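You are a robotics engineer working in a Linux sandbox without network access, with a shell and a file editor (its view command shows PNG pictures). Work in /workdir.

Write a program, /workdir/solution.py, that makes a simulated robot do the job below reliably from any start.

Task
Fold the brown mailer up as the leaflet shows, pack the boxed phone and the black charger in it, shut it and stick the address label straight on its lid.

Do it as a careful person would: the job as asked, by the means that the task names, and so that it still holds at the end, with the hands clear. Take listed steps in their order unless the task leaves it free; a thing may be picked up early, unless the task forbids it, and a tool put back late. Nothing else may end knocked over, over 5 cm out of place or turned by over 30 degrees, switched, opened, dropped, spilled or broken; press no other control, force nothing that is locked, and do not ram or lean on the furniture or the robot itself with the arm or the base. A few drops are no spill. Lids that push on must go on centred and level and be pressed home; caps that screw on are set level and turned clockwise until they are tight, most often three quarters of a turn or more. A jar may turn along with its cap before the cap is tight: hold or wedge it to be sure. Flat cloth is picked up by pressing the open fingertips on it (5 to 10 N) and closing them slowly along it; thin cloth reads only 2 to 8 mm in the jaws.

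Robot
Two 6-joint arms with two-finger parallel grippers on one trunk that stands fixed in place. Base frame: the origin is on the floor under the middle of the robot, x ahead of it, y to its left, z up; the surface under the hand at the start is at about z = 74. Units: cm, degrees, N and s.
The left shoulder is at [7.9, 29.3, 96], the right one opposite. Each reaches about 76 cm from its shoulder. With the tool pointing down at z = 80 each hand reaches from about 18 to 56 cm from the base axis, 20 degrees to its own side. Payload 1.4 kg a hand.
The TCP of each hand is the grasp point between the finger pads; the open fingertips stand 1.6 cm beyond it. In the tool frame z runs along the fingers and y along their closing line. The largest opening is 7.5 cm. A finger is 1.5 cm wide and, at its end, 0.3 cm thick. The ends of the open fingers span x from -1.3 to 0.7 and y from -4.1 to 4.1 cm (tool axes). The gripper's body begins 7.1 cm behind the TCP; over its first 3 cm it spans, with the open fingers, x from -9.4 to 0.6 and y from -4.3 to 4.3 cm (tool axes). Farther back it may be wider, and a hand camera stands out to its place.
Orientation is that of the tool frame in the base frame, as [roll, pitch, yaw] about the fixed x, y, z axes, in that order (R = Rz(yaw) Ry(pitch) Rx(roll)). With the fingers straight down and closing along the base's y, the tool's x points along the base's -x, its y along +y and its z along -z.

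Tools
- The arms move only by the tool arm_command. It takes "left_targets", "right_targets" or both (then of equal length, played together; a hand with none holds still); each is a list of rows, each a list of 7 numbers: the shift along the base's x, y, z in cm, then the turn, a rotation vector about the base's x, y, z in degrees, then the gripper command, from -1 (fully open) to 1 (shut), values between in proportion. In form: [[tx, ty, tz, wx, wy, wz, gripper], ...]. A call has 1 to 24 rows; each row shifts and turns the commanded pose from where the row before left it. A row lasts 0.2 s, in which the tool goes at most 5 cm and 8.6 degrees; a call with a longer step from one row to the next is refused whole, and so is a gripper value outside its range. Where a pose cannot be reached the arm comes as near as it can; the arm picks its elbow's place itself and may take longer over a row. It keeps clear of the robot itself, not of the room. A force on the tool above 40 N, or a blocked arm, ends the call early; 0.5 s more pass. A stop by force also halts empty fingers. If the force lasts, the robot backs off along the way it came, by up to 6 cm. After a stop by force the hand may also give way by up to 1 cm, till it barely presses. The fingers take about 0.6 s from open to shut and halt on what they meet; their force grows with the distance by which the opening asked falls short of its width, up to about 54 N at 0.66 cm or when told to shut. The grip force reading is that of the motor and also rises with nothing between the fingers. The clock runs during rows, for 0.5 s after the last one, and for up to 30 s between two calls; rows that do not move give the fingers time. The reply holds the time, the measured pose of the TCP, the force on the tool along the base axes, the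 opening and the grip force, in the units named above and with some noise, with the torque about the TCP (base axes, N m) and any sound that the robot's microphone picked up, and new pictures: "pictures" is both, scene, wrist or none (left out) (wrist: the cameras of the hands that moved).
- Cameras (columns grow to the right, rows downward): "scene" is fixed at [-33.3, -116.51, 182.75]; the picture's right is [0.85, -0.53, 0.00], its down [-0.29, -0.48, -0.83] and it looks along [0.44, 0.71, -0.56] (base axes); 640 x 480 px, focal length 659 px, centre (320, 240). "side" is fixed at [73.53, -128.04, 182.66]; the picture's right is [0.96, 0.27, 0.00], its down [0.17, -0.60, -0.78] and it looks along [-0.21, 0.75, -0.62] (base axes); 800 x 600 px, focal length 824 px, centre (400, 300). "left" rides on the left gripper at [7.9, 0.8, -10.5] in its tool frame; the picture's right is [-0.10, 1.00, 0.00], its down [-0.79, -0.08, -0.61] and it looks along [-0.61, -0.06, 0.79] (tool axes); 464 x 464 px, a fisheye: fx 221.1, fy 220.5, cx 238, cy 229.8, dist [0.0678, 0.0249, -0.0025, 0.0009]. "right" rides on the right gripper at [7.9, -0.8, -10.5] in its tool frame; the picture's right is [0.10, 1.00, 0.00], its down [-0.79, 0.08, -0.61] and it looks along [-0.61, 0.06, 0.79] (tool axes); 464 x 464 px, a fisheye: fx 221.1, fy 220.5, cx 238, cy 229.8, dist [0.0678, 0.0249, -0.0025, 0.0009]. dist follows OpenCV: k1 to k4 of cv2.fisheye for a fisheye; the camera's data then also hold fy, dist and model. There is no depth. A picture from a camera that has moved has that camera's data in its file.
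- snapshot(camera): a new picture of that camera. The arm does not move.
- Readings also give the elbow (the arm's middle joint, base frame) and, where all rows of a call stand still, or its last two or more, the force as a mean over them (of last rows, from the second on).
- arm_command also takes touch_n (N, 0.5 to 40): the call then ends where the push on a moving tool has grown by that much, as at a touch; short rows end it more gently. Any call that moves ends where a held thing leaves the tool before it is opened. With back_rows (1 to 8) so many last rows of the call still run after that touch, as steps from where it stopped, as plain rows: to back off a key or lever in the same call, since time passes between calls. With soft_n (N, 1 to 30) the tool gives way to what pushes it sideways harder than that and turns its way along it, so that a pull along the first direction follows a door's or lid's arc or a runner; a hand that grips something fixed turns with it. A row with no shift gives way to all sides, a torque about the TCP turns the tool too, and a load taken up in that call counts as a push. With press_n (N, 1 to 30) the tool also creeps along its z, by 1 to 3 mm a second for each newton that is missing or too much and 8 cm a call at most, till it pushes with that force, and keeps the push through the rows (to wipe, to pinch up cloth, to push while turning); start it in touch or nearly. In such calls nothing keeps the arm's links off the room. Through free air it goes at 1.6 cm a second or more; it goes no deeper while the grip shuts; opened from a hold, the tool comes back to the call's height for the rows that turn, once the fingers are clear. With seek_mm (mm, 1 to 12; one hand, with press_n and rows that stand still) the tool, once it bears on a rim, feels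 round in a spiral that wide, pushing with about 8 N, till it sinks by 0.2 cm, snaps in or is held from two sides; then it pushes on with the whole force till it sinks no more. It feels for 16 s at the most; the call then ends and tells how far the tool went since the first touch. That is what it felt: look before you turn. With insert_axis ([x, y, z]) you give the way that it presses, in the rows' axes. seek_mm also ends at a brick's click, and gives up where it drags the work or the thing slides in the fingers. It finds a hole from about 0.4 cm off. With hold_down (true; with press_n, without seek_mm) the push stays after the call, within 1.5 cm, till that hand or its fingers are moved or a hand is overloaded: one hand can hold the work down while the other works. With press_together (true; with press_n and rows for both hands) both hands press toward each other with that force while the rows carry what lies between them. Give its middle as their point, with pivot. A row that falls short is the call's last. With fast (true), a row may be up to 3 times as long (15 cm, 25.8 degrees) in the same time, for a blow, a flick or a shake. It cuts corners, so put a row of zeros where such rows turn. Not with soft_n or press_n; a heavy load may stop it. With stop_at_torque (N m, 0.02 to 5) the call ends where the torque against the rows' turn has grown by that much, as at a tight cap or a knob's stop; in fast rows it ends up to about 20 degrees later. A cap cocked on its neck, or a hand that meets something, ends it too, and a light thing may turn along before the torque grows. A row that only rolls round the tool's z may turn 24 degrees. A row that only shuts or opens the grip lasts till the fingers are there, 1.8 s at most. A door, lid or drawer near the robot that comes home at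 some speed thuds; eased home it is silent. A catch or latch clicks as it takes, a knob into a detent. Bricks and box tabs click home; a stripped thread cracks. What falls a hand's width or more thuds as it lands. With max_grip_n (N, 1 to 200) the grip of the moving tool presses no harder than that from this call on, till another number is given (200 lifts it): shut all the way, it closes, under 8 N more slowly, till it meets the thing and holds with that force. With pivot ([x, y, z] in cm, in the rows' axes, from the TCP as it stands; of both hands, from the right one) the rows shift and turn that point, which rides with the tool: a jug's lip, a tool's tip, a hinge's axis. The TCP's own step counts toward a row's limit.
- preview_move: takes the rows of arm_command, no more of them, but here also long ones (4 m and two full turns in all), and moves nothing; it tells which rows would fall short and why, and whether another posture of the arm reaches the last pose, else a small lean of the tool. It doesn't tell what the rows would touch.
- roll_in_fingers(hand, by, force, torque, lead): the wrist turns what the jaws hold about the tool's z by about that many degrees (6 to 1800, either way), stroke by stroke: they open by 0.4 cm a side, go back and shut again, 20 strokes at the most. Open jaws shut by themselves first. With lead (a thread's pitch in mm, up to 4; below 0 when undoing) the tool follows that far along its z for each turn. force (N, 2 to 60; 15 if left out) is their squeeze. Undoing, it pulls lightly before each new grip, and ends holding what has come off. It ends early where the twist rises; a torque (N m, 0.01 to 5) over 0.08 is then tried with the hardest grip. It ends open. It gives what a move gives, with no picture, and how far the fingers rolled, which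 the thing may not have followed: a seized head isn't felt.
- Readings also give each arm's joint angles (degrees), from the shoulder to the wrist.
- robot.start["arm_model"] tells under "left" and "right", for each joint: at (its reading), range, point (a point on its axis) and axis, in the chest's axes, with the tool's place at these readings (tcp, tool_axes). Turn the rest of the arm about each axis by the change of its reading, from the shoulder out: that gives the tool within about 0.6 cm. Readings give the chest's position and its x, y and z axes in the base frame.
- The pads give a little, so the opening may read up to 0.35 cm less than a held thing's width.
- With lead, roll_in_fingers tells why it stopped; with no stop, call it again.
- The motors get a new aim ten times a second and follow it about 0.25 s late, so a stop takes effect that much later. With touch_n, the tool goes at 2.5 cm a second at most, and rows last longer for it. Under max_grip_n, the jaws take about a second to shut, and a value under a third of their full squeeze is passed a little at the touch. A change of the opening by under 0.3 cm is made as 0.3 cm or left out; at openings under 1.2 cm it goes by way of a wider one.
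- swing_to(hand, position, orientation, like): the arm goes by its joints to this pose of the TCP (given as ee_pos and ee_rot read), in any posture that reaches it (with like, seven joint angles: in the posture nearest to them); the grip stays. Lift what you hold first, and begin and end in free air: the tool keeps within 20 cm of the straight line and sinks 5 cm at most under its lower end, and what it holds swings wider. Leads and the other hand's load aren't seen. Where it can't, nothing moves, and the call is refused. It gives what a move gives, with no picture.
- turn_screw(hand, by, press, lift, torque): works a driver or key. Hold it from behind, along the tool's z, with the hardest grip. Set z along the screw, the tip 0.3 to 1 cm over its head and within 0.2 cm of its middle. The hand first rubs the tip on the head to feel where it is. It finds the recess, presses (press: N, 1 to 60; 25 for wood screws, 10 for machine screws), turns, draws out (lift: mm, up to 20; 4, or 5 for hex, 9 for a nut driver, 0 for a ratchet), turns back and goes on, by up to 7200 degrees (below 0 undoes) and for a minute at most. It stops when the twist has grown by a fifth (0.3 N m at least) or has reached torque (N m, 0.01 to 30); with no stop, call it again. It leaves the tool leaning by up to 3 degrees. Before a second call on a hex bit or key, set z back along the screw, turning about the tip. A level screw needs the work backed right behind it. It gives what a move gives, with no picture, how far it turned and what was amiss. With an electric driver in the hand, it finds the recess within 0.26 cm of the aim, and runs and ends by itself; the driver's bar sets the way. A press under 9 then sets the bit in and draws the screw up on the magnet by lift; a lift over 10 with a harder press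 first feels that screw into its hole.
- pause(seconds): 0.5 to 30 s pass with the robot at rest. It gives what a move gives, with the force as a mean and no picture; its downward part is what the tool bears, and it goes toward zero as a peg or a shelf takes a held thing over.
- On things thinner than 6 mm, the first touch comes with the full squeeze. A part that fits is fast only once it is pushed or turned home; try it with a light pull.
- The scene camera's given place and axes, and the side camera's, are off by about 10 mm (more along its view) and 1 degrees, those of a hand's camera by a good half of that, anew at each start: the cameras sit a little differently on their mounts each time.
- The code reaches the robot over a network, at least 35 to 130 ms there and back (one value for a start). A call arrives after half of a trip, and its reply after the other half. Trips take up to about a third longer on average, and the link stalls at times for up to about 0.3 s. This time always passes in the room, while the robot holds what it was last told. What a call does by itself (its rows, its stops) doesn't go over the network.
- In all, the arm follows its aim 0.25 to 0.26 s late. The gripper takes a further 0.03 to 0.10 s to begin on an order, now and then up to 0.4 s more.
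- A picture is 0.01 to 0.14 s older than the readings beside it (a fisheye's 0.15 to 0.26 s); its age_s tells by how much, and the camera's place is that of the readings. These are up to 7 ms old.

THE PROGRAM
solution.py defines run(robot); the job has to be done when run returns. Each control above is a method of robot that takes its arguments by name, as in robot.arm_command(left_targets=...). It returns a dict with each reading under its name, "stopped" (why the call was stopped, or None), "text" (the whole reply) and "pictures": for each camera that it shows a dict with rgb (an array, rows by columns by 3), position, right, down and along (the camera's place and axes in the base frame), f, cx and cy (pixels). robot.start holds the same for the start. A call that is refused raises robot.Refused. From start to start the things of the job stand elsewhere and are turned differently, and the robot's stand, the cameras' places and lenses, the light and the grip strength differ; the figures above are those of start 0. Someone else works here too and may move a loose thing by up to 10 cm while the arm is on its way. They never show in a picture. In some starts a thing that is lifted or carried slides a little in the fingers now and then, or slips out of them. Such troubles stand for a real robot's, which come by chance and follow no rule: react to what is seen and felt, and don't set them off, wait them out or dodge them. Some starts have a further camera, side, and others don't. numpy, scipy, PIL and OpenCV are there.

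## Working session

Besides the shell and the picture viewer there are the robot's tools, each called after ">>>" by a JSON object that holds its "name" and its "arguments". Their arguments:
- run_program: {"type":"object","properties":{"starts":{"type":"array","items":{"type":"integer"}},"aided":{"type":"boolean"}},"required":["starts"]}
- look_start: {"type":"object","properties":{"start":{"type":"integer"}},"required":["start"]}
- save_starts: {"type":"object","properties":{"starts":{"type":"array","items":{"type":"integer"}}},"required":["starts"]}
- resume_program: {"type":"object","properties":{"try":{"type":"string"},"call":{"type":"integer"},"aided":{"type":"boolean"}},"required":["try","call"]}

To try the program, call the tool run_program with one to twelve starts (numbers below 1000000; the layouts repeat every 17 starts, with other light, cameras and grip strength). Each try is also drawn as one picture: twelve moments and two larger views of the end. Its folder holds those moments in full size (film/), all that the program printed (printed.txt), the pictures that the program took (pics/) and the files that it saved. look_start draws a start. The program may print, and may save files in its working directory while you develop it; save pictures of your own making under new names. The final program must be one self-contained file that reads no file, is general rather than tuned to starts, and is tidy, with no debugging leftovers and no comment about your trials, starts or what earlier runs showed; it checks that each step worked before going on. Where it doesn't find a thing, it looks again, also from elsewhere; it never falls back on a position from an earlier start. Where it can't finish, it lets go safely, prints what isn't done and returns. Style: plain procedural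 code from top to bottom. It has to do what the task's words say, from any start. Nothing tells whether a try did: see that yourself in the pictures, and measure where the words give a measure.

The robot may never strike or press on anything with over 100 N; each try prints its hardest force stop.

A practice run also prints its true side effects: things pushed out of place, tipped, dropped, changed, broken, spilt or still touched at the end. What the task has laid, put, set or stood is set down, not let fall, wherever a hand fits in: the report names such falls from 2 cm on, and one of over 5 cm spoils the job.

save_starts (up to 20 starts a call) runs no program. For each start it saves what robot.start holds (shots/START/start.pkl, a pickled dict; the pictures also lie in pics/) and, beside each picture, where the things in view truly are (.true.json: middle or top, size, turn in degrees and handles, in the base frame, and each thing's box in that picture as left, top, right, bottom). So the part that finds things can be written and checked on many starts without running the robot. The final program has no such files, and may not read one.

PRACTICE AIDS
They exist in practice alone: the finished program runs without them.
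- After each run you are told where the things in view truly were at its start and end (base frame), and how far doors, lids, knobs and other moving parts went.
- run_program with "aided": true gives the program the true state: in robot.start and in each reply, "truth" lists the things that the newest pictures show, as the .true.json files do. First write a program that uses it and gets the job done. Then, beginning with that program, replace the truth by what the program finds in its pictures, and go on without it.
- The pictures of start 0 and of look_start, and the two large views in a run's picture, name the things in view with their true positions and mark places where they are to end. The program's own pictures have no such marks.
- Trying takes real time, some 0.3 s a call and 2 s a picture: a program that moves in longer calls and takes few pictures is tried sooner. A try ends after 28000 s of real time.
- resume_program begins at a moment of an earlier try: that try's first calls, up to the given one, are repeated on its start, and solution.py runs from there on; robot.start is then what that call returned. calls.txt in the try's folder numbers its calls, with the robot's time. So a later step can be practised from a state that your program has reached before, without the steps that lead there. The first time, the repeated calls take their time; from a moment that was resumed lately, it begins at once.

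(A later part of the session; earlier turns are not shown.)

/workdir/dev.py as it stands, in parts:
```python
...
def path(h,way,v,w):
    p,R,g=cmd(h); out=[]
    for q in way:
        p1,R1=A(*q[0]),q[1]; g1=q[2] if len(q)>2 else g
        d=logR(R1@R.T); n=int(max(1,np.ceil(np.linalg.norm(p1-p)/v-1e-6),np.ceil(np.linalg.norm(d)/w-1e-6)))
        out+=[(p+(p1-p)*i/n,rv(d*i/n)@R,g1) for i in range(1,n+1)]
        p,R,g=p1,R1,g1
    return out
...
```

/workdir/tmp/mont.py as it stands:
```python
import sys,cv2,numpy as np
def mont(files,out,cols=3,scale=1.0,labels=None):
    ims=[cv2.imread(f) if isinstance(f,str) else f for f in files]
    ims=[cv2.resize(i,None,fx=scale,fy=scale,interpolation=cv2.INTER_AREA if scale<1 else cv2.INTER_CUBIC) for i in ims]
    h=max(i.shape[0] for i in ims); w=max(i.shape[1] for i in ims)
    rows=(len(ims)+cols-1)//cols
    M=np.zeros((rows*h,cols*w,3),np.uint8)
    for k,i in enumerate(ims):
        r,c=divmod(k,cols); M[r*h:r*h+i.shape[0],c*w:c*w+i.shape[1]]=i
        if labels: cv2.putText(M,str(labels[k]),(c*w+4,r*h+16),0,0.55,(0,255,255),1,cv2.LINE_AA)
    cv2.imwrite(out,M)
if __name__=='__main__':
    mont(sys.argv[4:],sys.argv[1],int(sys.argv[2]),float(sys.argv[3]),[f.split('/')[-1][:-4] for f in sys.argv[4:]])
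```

```bash
cd /workdir && cmp solution.py tmp/built_147.py && echo same && ls -d runs/147* && ls runs/147_start208* runs/147_start208*/film && cat tmp/pp.py | head -50
```

```text
same
runs/147_start206
runs/147_start208
runs/147_start210
runs/147_start214
runs/147_start217
runs/147_start222
runs/147_start224
runs/147_start226
runs/147_start229
runs/147_start232
runs/147_start233
runs/147_start235
runs/147_start208:
calls.txt
film
film.png
pics
printed.txt
solution.py

runs/147_start208/film:
00_0s.png
01_38s.png
02_75s.png
03_98s.png
04_139s.png
05_197s.png
06_276s.png
07_380s.png
08_523s.png
09_619s.png
10_725s.png
11_805s.png
# usage: pp.py RUN cols scale name name ...
import sys,glob,cv2
sys.path.insert(0,'/workdir/tmp')
from mont import mont
a=sys.argv
ims=[];names=[]
for spec in a[3:]:
    run,lst=spec.split(':')
    d=glob.glob(f'/workdir/runs/{run}*')[0]
    for n in lst.split(','):
        f=glob.glob(f'{d}/pics/{int(n):03d}_*.png')[0]
        i=cv2.imread(f)
        if i.shape[0]==464: i=i[::-1,::-1].copy()
        ims.append(i); names.append(run[-3:]+' '+f.split('/')[-1][:-4])
mont(ims,'/workdir/tmp/a.png',int(a[1]),float(a[2]),names)
```

```bash
cd /workdir && for s in 208 217 229; do echo == $s; cat runs/147_start$s/printed.txt | head -40; ls runs/147_start$s/pics/*.png | wc -l; ls runs/147_start$s/pics/*.png | xargs -n1 basename | tr '\n' ' '; echo; done; cat tmp/mont.py; python -c "
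import cv2;print(cv2.imread('runs/147_start208/film.png').shape, cv2.imread('runs/147_start208/film/11_805s.png').shape)"
```

```text
== 208
The mailer is packed, shut and labelled.
94
000_left.png 000_right.png 000_scene.png 000_side.png 002_left.png 003_right.png 005_left.png 006_right.png 008_left.png 010_right.png 012_left.png 013_right.png 015_left.png 016_right.png 019_left.png 021_left.png 023_left.png 026_left.png 028_left.png 031_left.png 033_left.png 035_left.png 039_right.png 041_right.png 044_right.png 046_right.png 049_right.png 051_right.png 054_right.png 056_right.png 061_right.png 063_right.png 065_right.png 080_right.png 082_right.png 085_right.png 101_right.png 103_right.png 107_left.png 108_right.png 126_left.png 127_right.png 140_left.png 141_right.png 157_left.png 158_right.png 171_left.png 172_right.png 196_left.png 197_right.png 225_left.png 226_right.png 246_left.png 247_right.png 266_left.png 267_right.png 284_right.png 311_right.png 339_left.png 345_right.png 347_right.png 349_right.png 363_left.png 364_right.png 367_right.png 369_right.png 371_right.png 385_left.png 386_right.png 411_left.png 412_right.png 436_left.png 437_right.png 448_left.png 449_right.png 469_left.png 470_right.png 477_left.png 478_right.png 480_left.png 495_left.png 496_right.png 498_left.png 500_left.png 512_right.png 514_right.png 516_right.png 518_right.png 528_right.png 529_right.png 543_right.png 544_right.png 547_left.png 548_right.png 
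== 217
The mailer is packed, shut and labelled.
89
000_left.png 000_right.png 000_scene.png 000_side.png 002_left.png 003_right.png 005_left.png 006_right.png 009_left.png 010_right.png 012_left.png 013_right.png 015_left.png 016_right.png 019_left.png 021_left.png 023_left.png 026_left.png 028_left.png 031_left.png 033_left.png 035_left.png 039_right.png 041_right.png 044_right.png 046_right.png 049_right.png 051_right.png 054_right.png 056_right.png 062_right.png 064_right.png 068_left.png 069_right.png 086_left.png 087_right.png 101_left.png 102_right.png 118_left.png 119_right.png 132_left.png 133_right.png 156_left.png 157_right.png 187_left.png 188_right.png 208_left.png 209_right.png 228_left.png 229_right.png 246_right.png 277_right.png 305_left.png 312_right.png 314_right.png 316_right.png 330_left.png 331_right.png 334_right.png 336_right.png 339_right.png 352_left.png 353_right.png 378_left.png 379_right.png 403_left.png 404_right.png 415_left.png 416_right.png 435_left.png 436_right.png 443_left.png 444_right.png 446_left.png 461_left.png 462_right.png 464_left.png 467_left.png 478_right.png 480_right.png 482_right.png 484_right.png 486_right.png 496_right.png 497_right.png 511_right.png 512_right.png 516_left.png 517_right.png 
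== 229
The mailer is packed, shut and labelled.
95
000_left.png 000_right.png 000_scene.png 000_side.png 002_left.png 003_right.png 005_left.png 006_right.png 009_left.png 010_right.png 012_left.png 013_right.png 015_left.png 016_right.png 019_left.png 021_left.png 023_left.png 026_left.png 028_left.png 031_left.png 033_left.png 035_left.png 039_right.png 041_right.png 044_right.png 046_right.png 049_right.png 051_right.png 054_right.png 056_right.png 062_right.png 064_right.png 068_left.png 069_right.png 087_left.png 088_right.png 091_left.png 092_right.png 108_left.png 109_right.png 112_left.png 113_right.png 125_left.png 126_right.png 142_left.png 143_right.png 155_left.png 156_right.png 178_left.png 179_right.png 207_left.png 208_right.png 228_left.png 229_right.png 248_left.png 249_right.png 265_right.png 293_right.png 322_left.png 328_right.png 331_right.png 333_right.png 347_left.png 348_right.png 351_right.png 353_right.png 355_right.png 369_left.png 370_right.png 394_left.png 395_right.png 419_left.png 420_right.png 432_left.png 433_right.png 451_left.png 452_right.png 459_left.png 460_right.png 462_left.png 477_left.png 478_right.png 480_left.png 482_left.png 494_right.png 496_right.png 498_right.png 500_right.png 502_right.png 512_right.png 513_right.png 527_right.png 528_right.png 531_left.png 532_right.png 
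import sys,cv2,numpy as np
def mont(files,out,cols=3,scale=1.0,labels=None):
    ims=[cv2.imread(f) if isinstance(f,str) else f for f in files]
    ims=[cv2.resize(i,None,fx=scale,fy=scale,interpolation=cv2.INTER_AREA if scale<1 else cv2.INTER_CUBIC) for i in ims]
    h=max(i.shape[0] for i in ims); w=max(i.shape[1] for i in ims)
    rows=(len(ims)+cols-1)//cols
    M=np.zeros((rows*h,cols*w,3),np.uint8)
    for k,i in enumerate(ims):
        r,c=divmod(k,cols); M[r*h:r*h+i.shape[0],c*w:c*w+i.shape[1]]=i
        if labels: cv2.putText(M,str(labels[k]),(c*w+4,r*h+16),0,0.55,(0,255,255),1,cv2.LINE_AA)
    cv2.imwrite(out,M)
if __name__=='__main__':
    mont(sys.argv[4:],sys.argv[1],int(sys.argv[2]),float(sys.argv[3]),[f.split('/')[-1][:-4] for f in sys.argv[4:]])
(1000, 1280, 3) (400, 640, 3)
```

View /workdir/runs/147_start208/film.png

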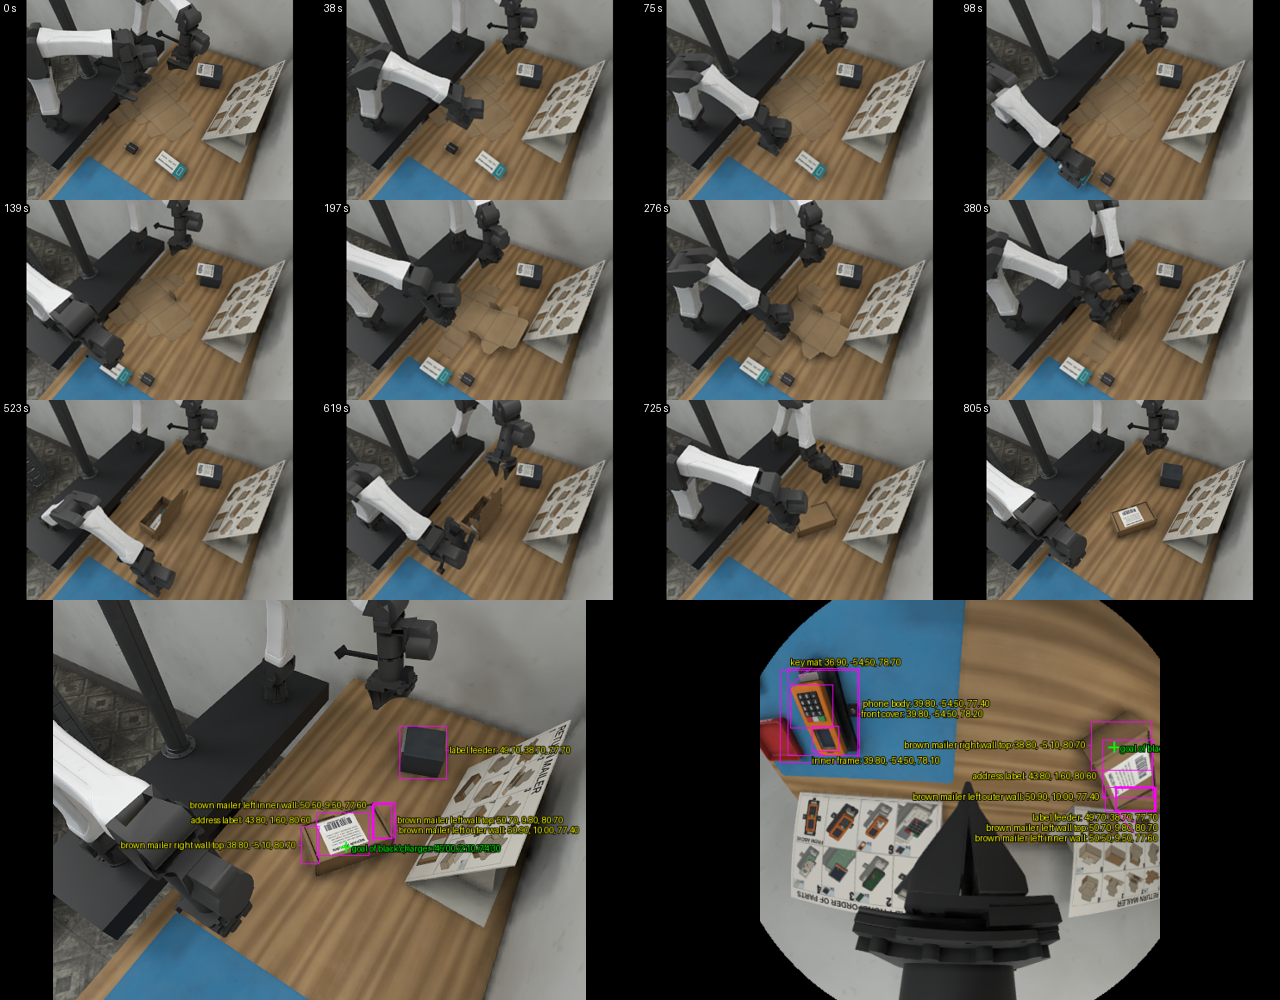

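```bash
cd /workdir && python tmp/pp.py 3 1.0 147_start208:385,386,411 147_start217:352,353,378 147_start229:369,370,394 && cp tmp/a.png tmp/packed147.png && python - <<'E'
import glob,cv2,sys
sys.path.insert(0,'tmp')
from mont import mont
ims=[];n=[]
for d in sorted(glob.glob('runs/147_start*')):
    i=cv2.imread(d+'/film.png')[600:1000,53:587]
    f=sorted(glob.glob(d+'/film/*'))[-1]
    ims.append(cv2.imread(f)[:,53:587].copy()); n.append(d[-3:])
mont(ims,'tmp/ends147.png',4,0.9,n)
E
```

```text
(no output)
```

View /workdir/tmp/packed147.png

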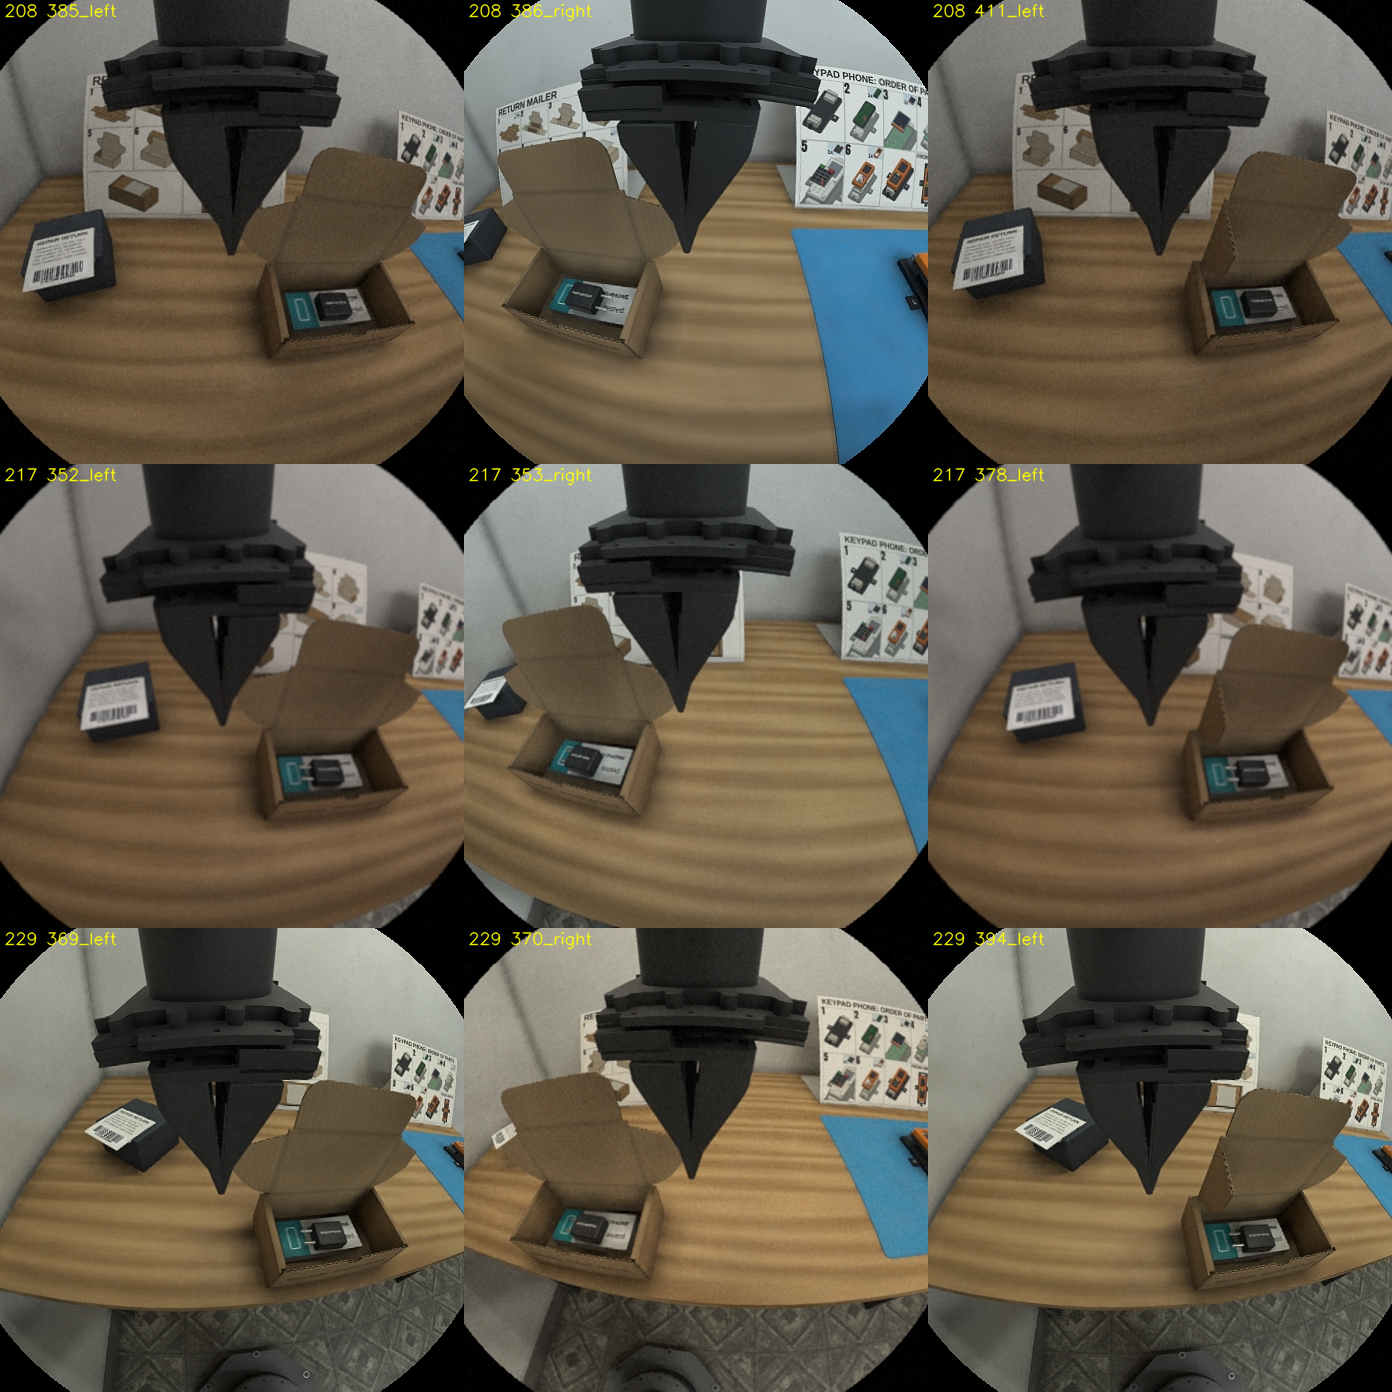

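View /workdir/tmp/ends147.png

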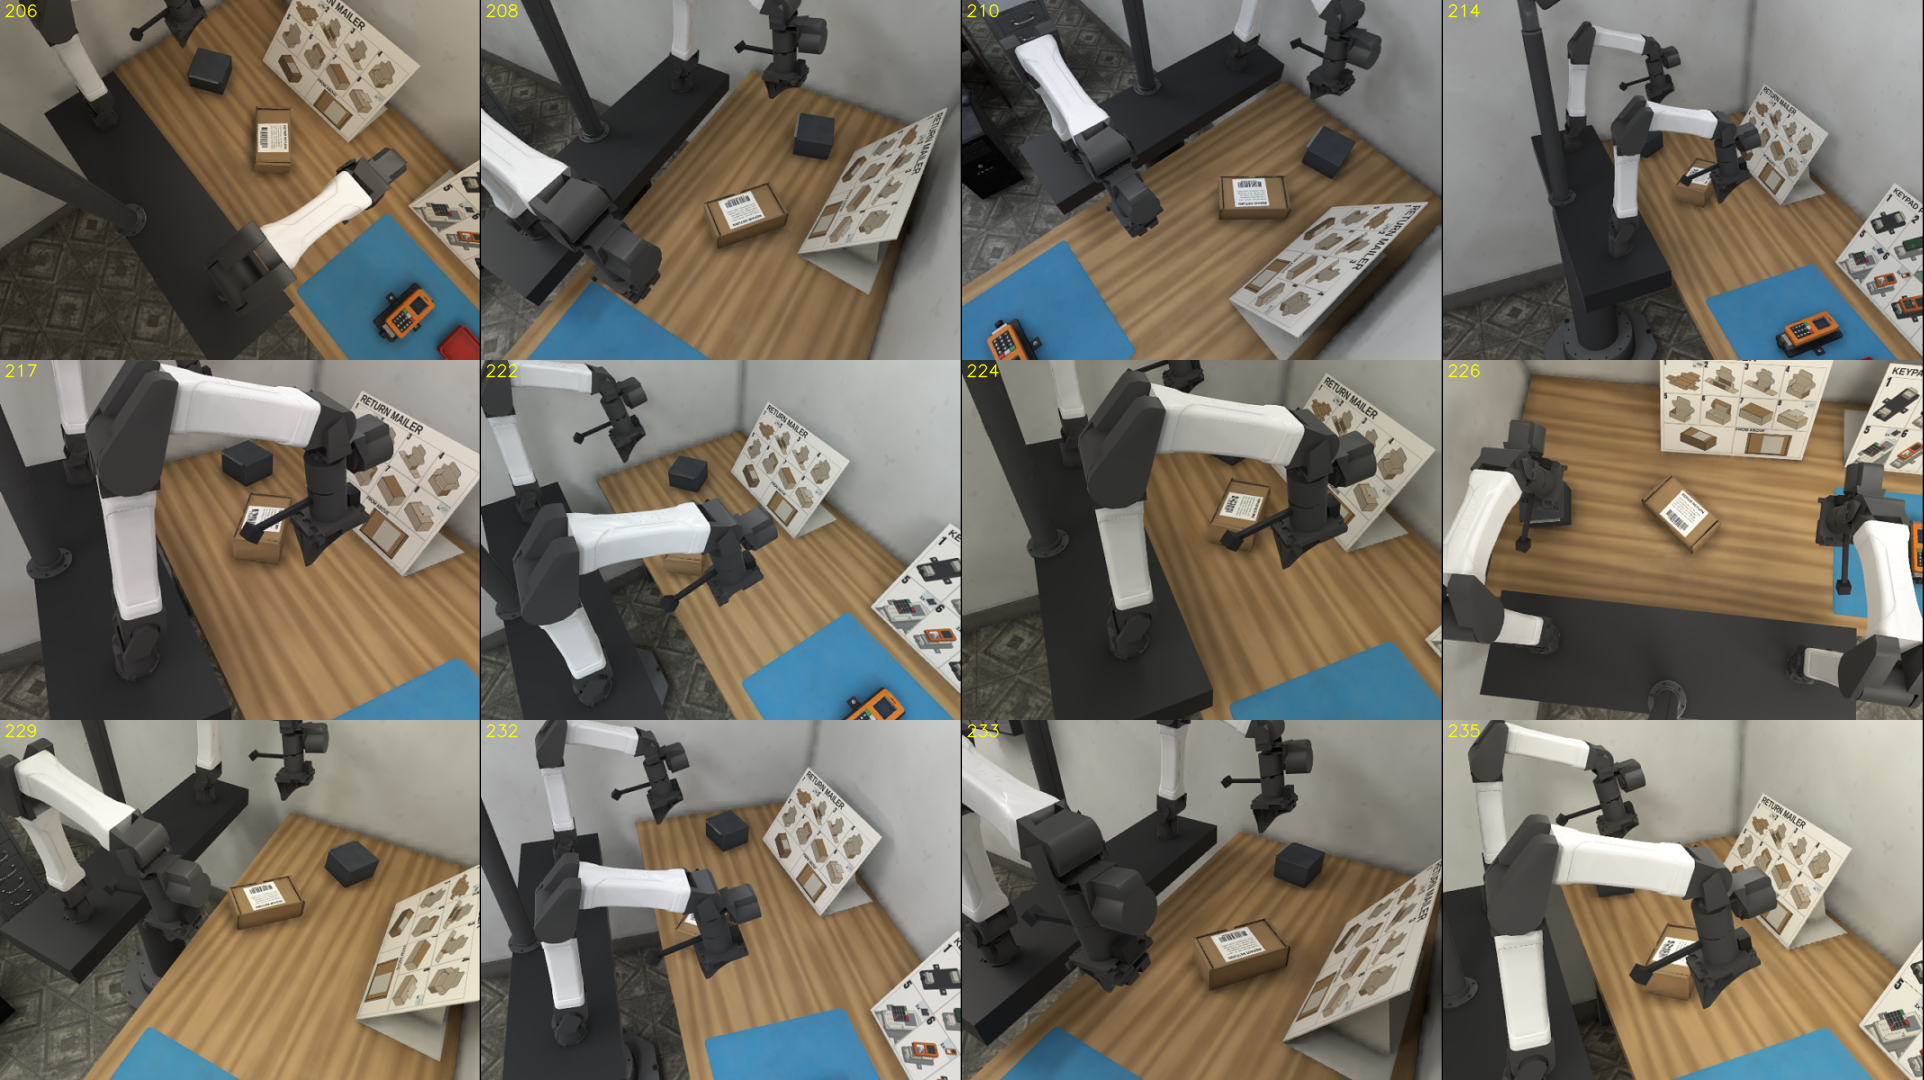

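```bash
cd /workdir && python - <<'E'
import glob,cv2,sys
sys.path.insert(0,'tmp')
from mont import mont
ims=[];n=[]
for side in('left','right'):
  for s in (214,217,222,232,235):
    f=sorted(glob.glob(f'runs/147_start{s}/pics/*_{side}.png'))[-1]
    ims.append(cv2.imread(f)[::-1,::-1].copy()); n.append(f'{s} '+f.split('/')[-1][:-4])
mont(ims,'tmp/last147.png',5,0.85,n)
E
cmp solution.py runs/147_start208/solution.py && echo identical
```

```text
identical
```

View /workdir/tmp/last147.png

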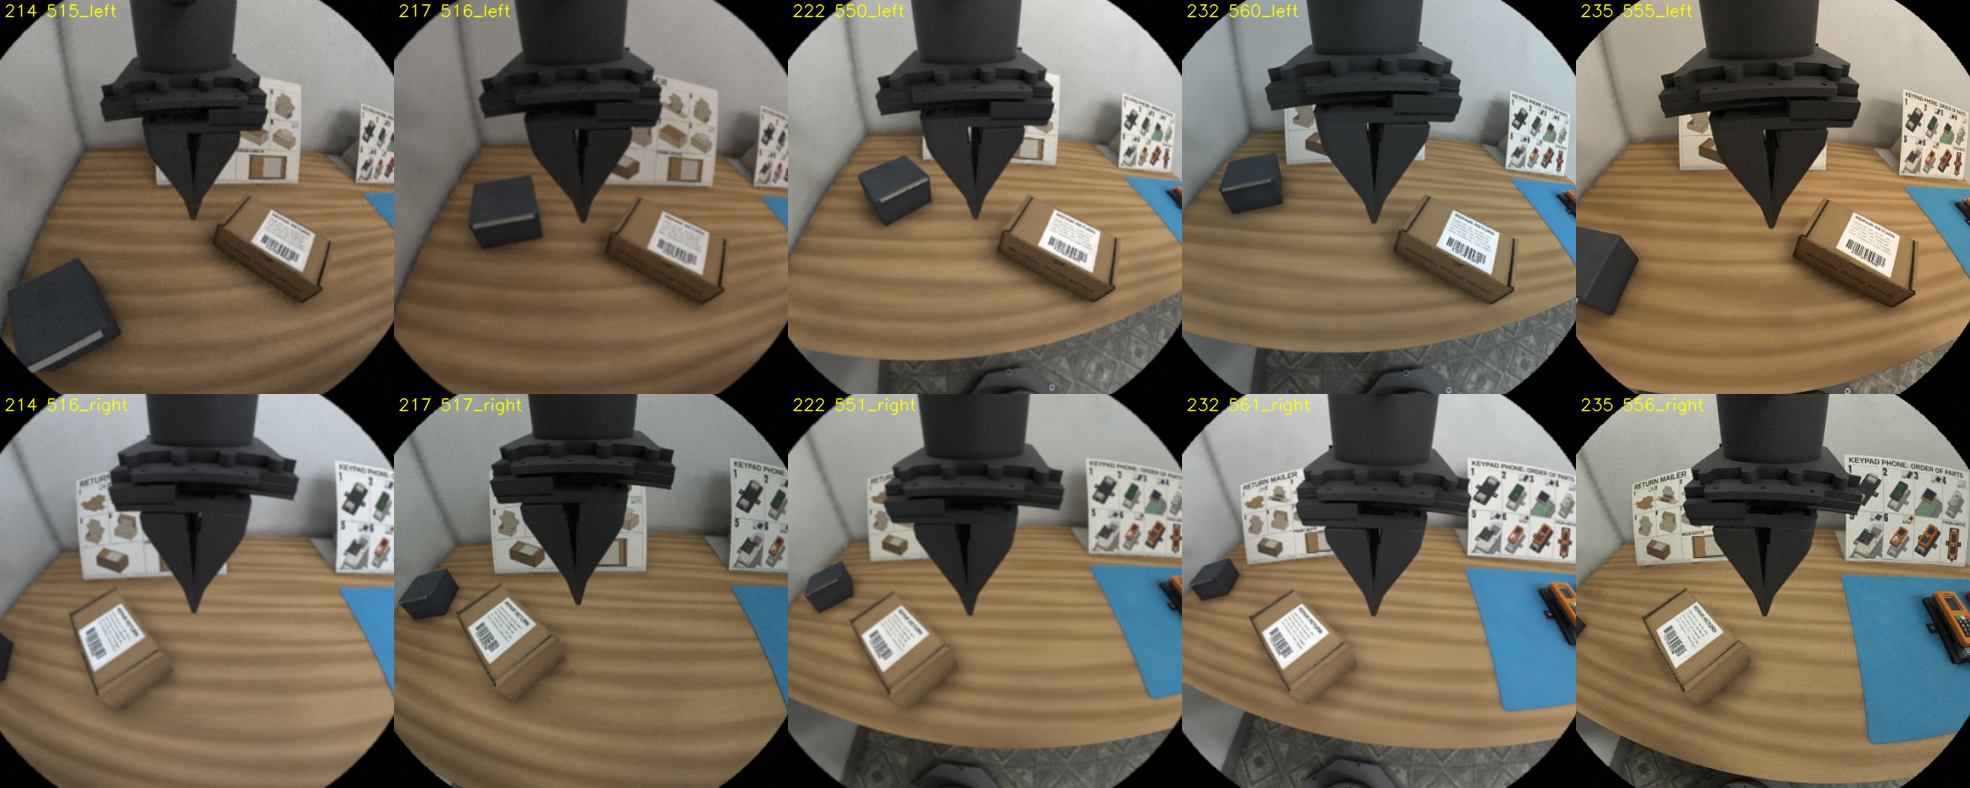

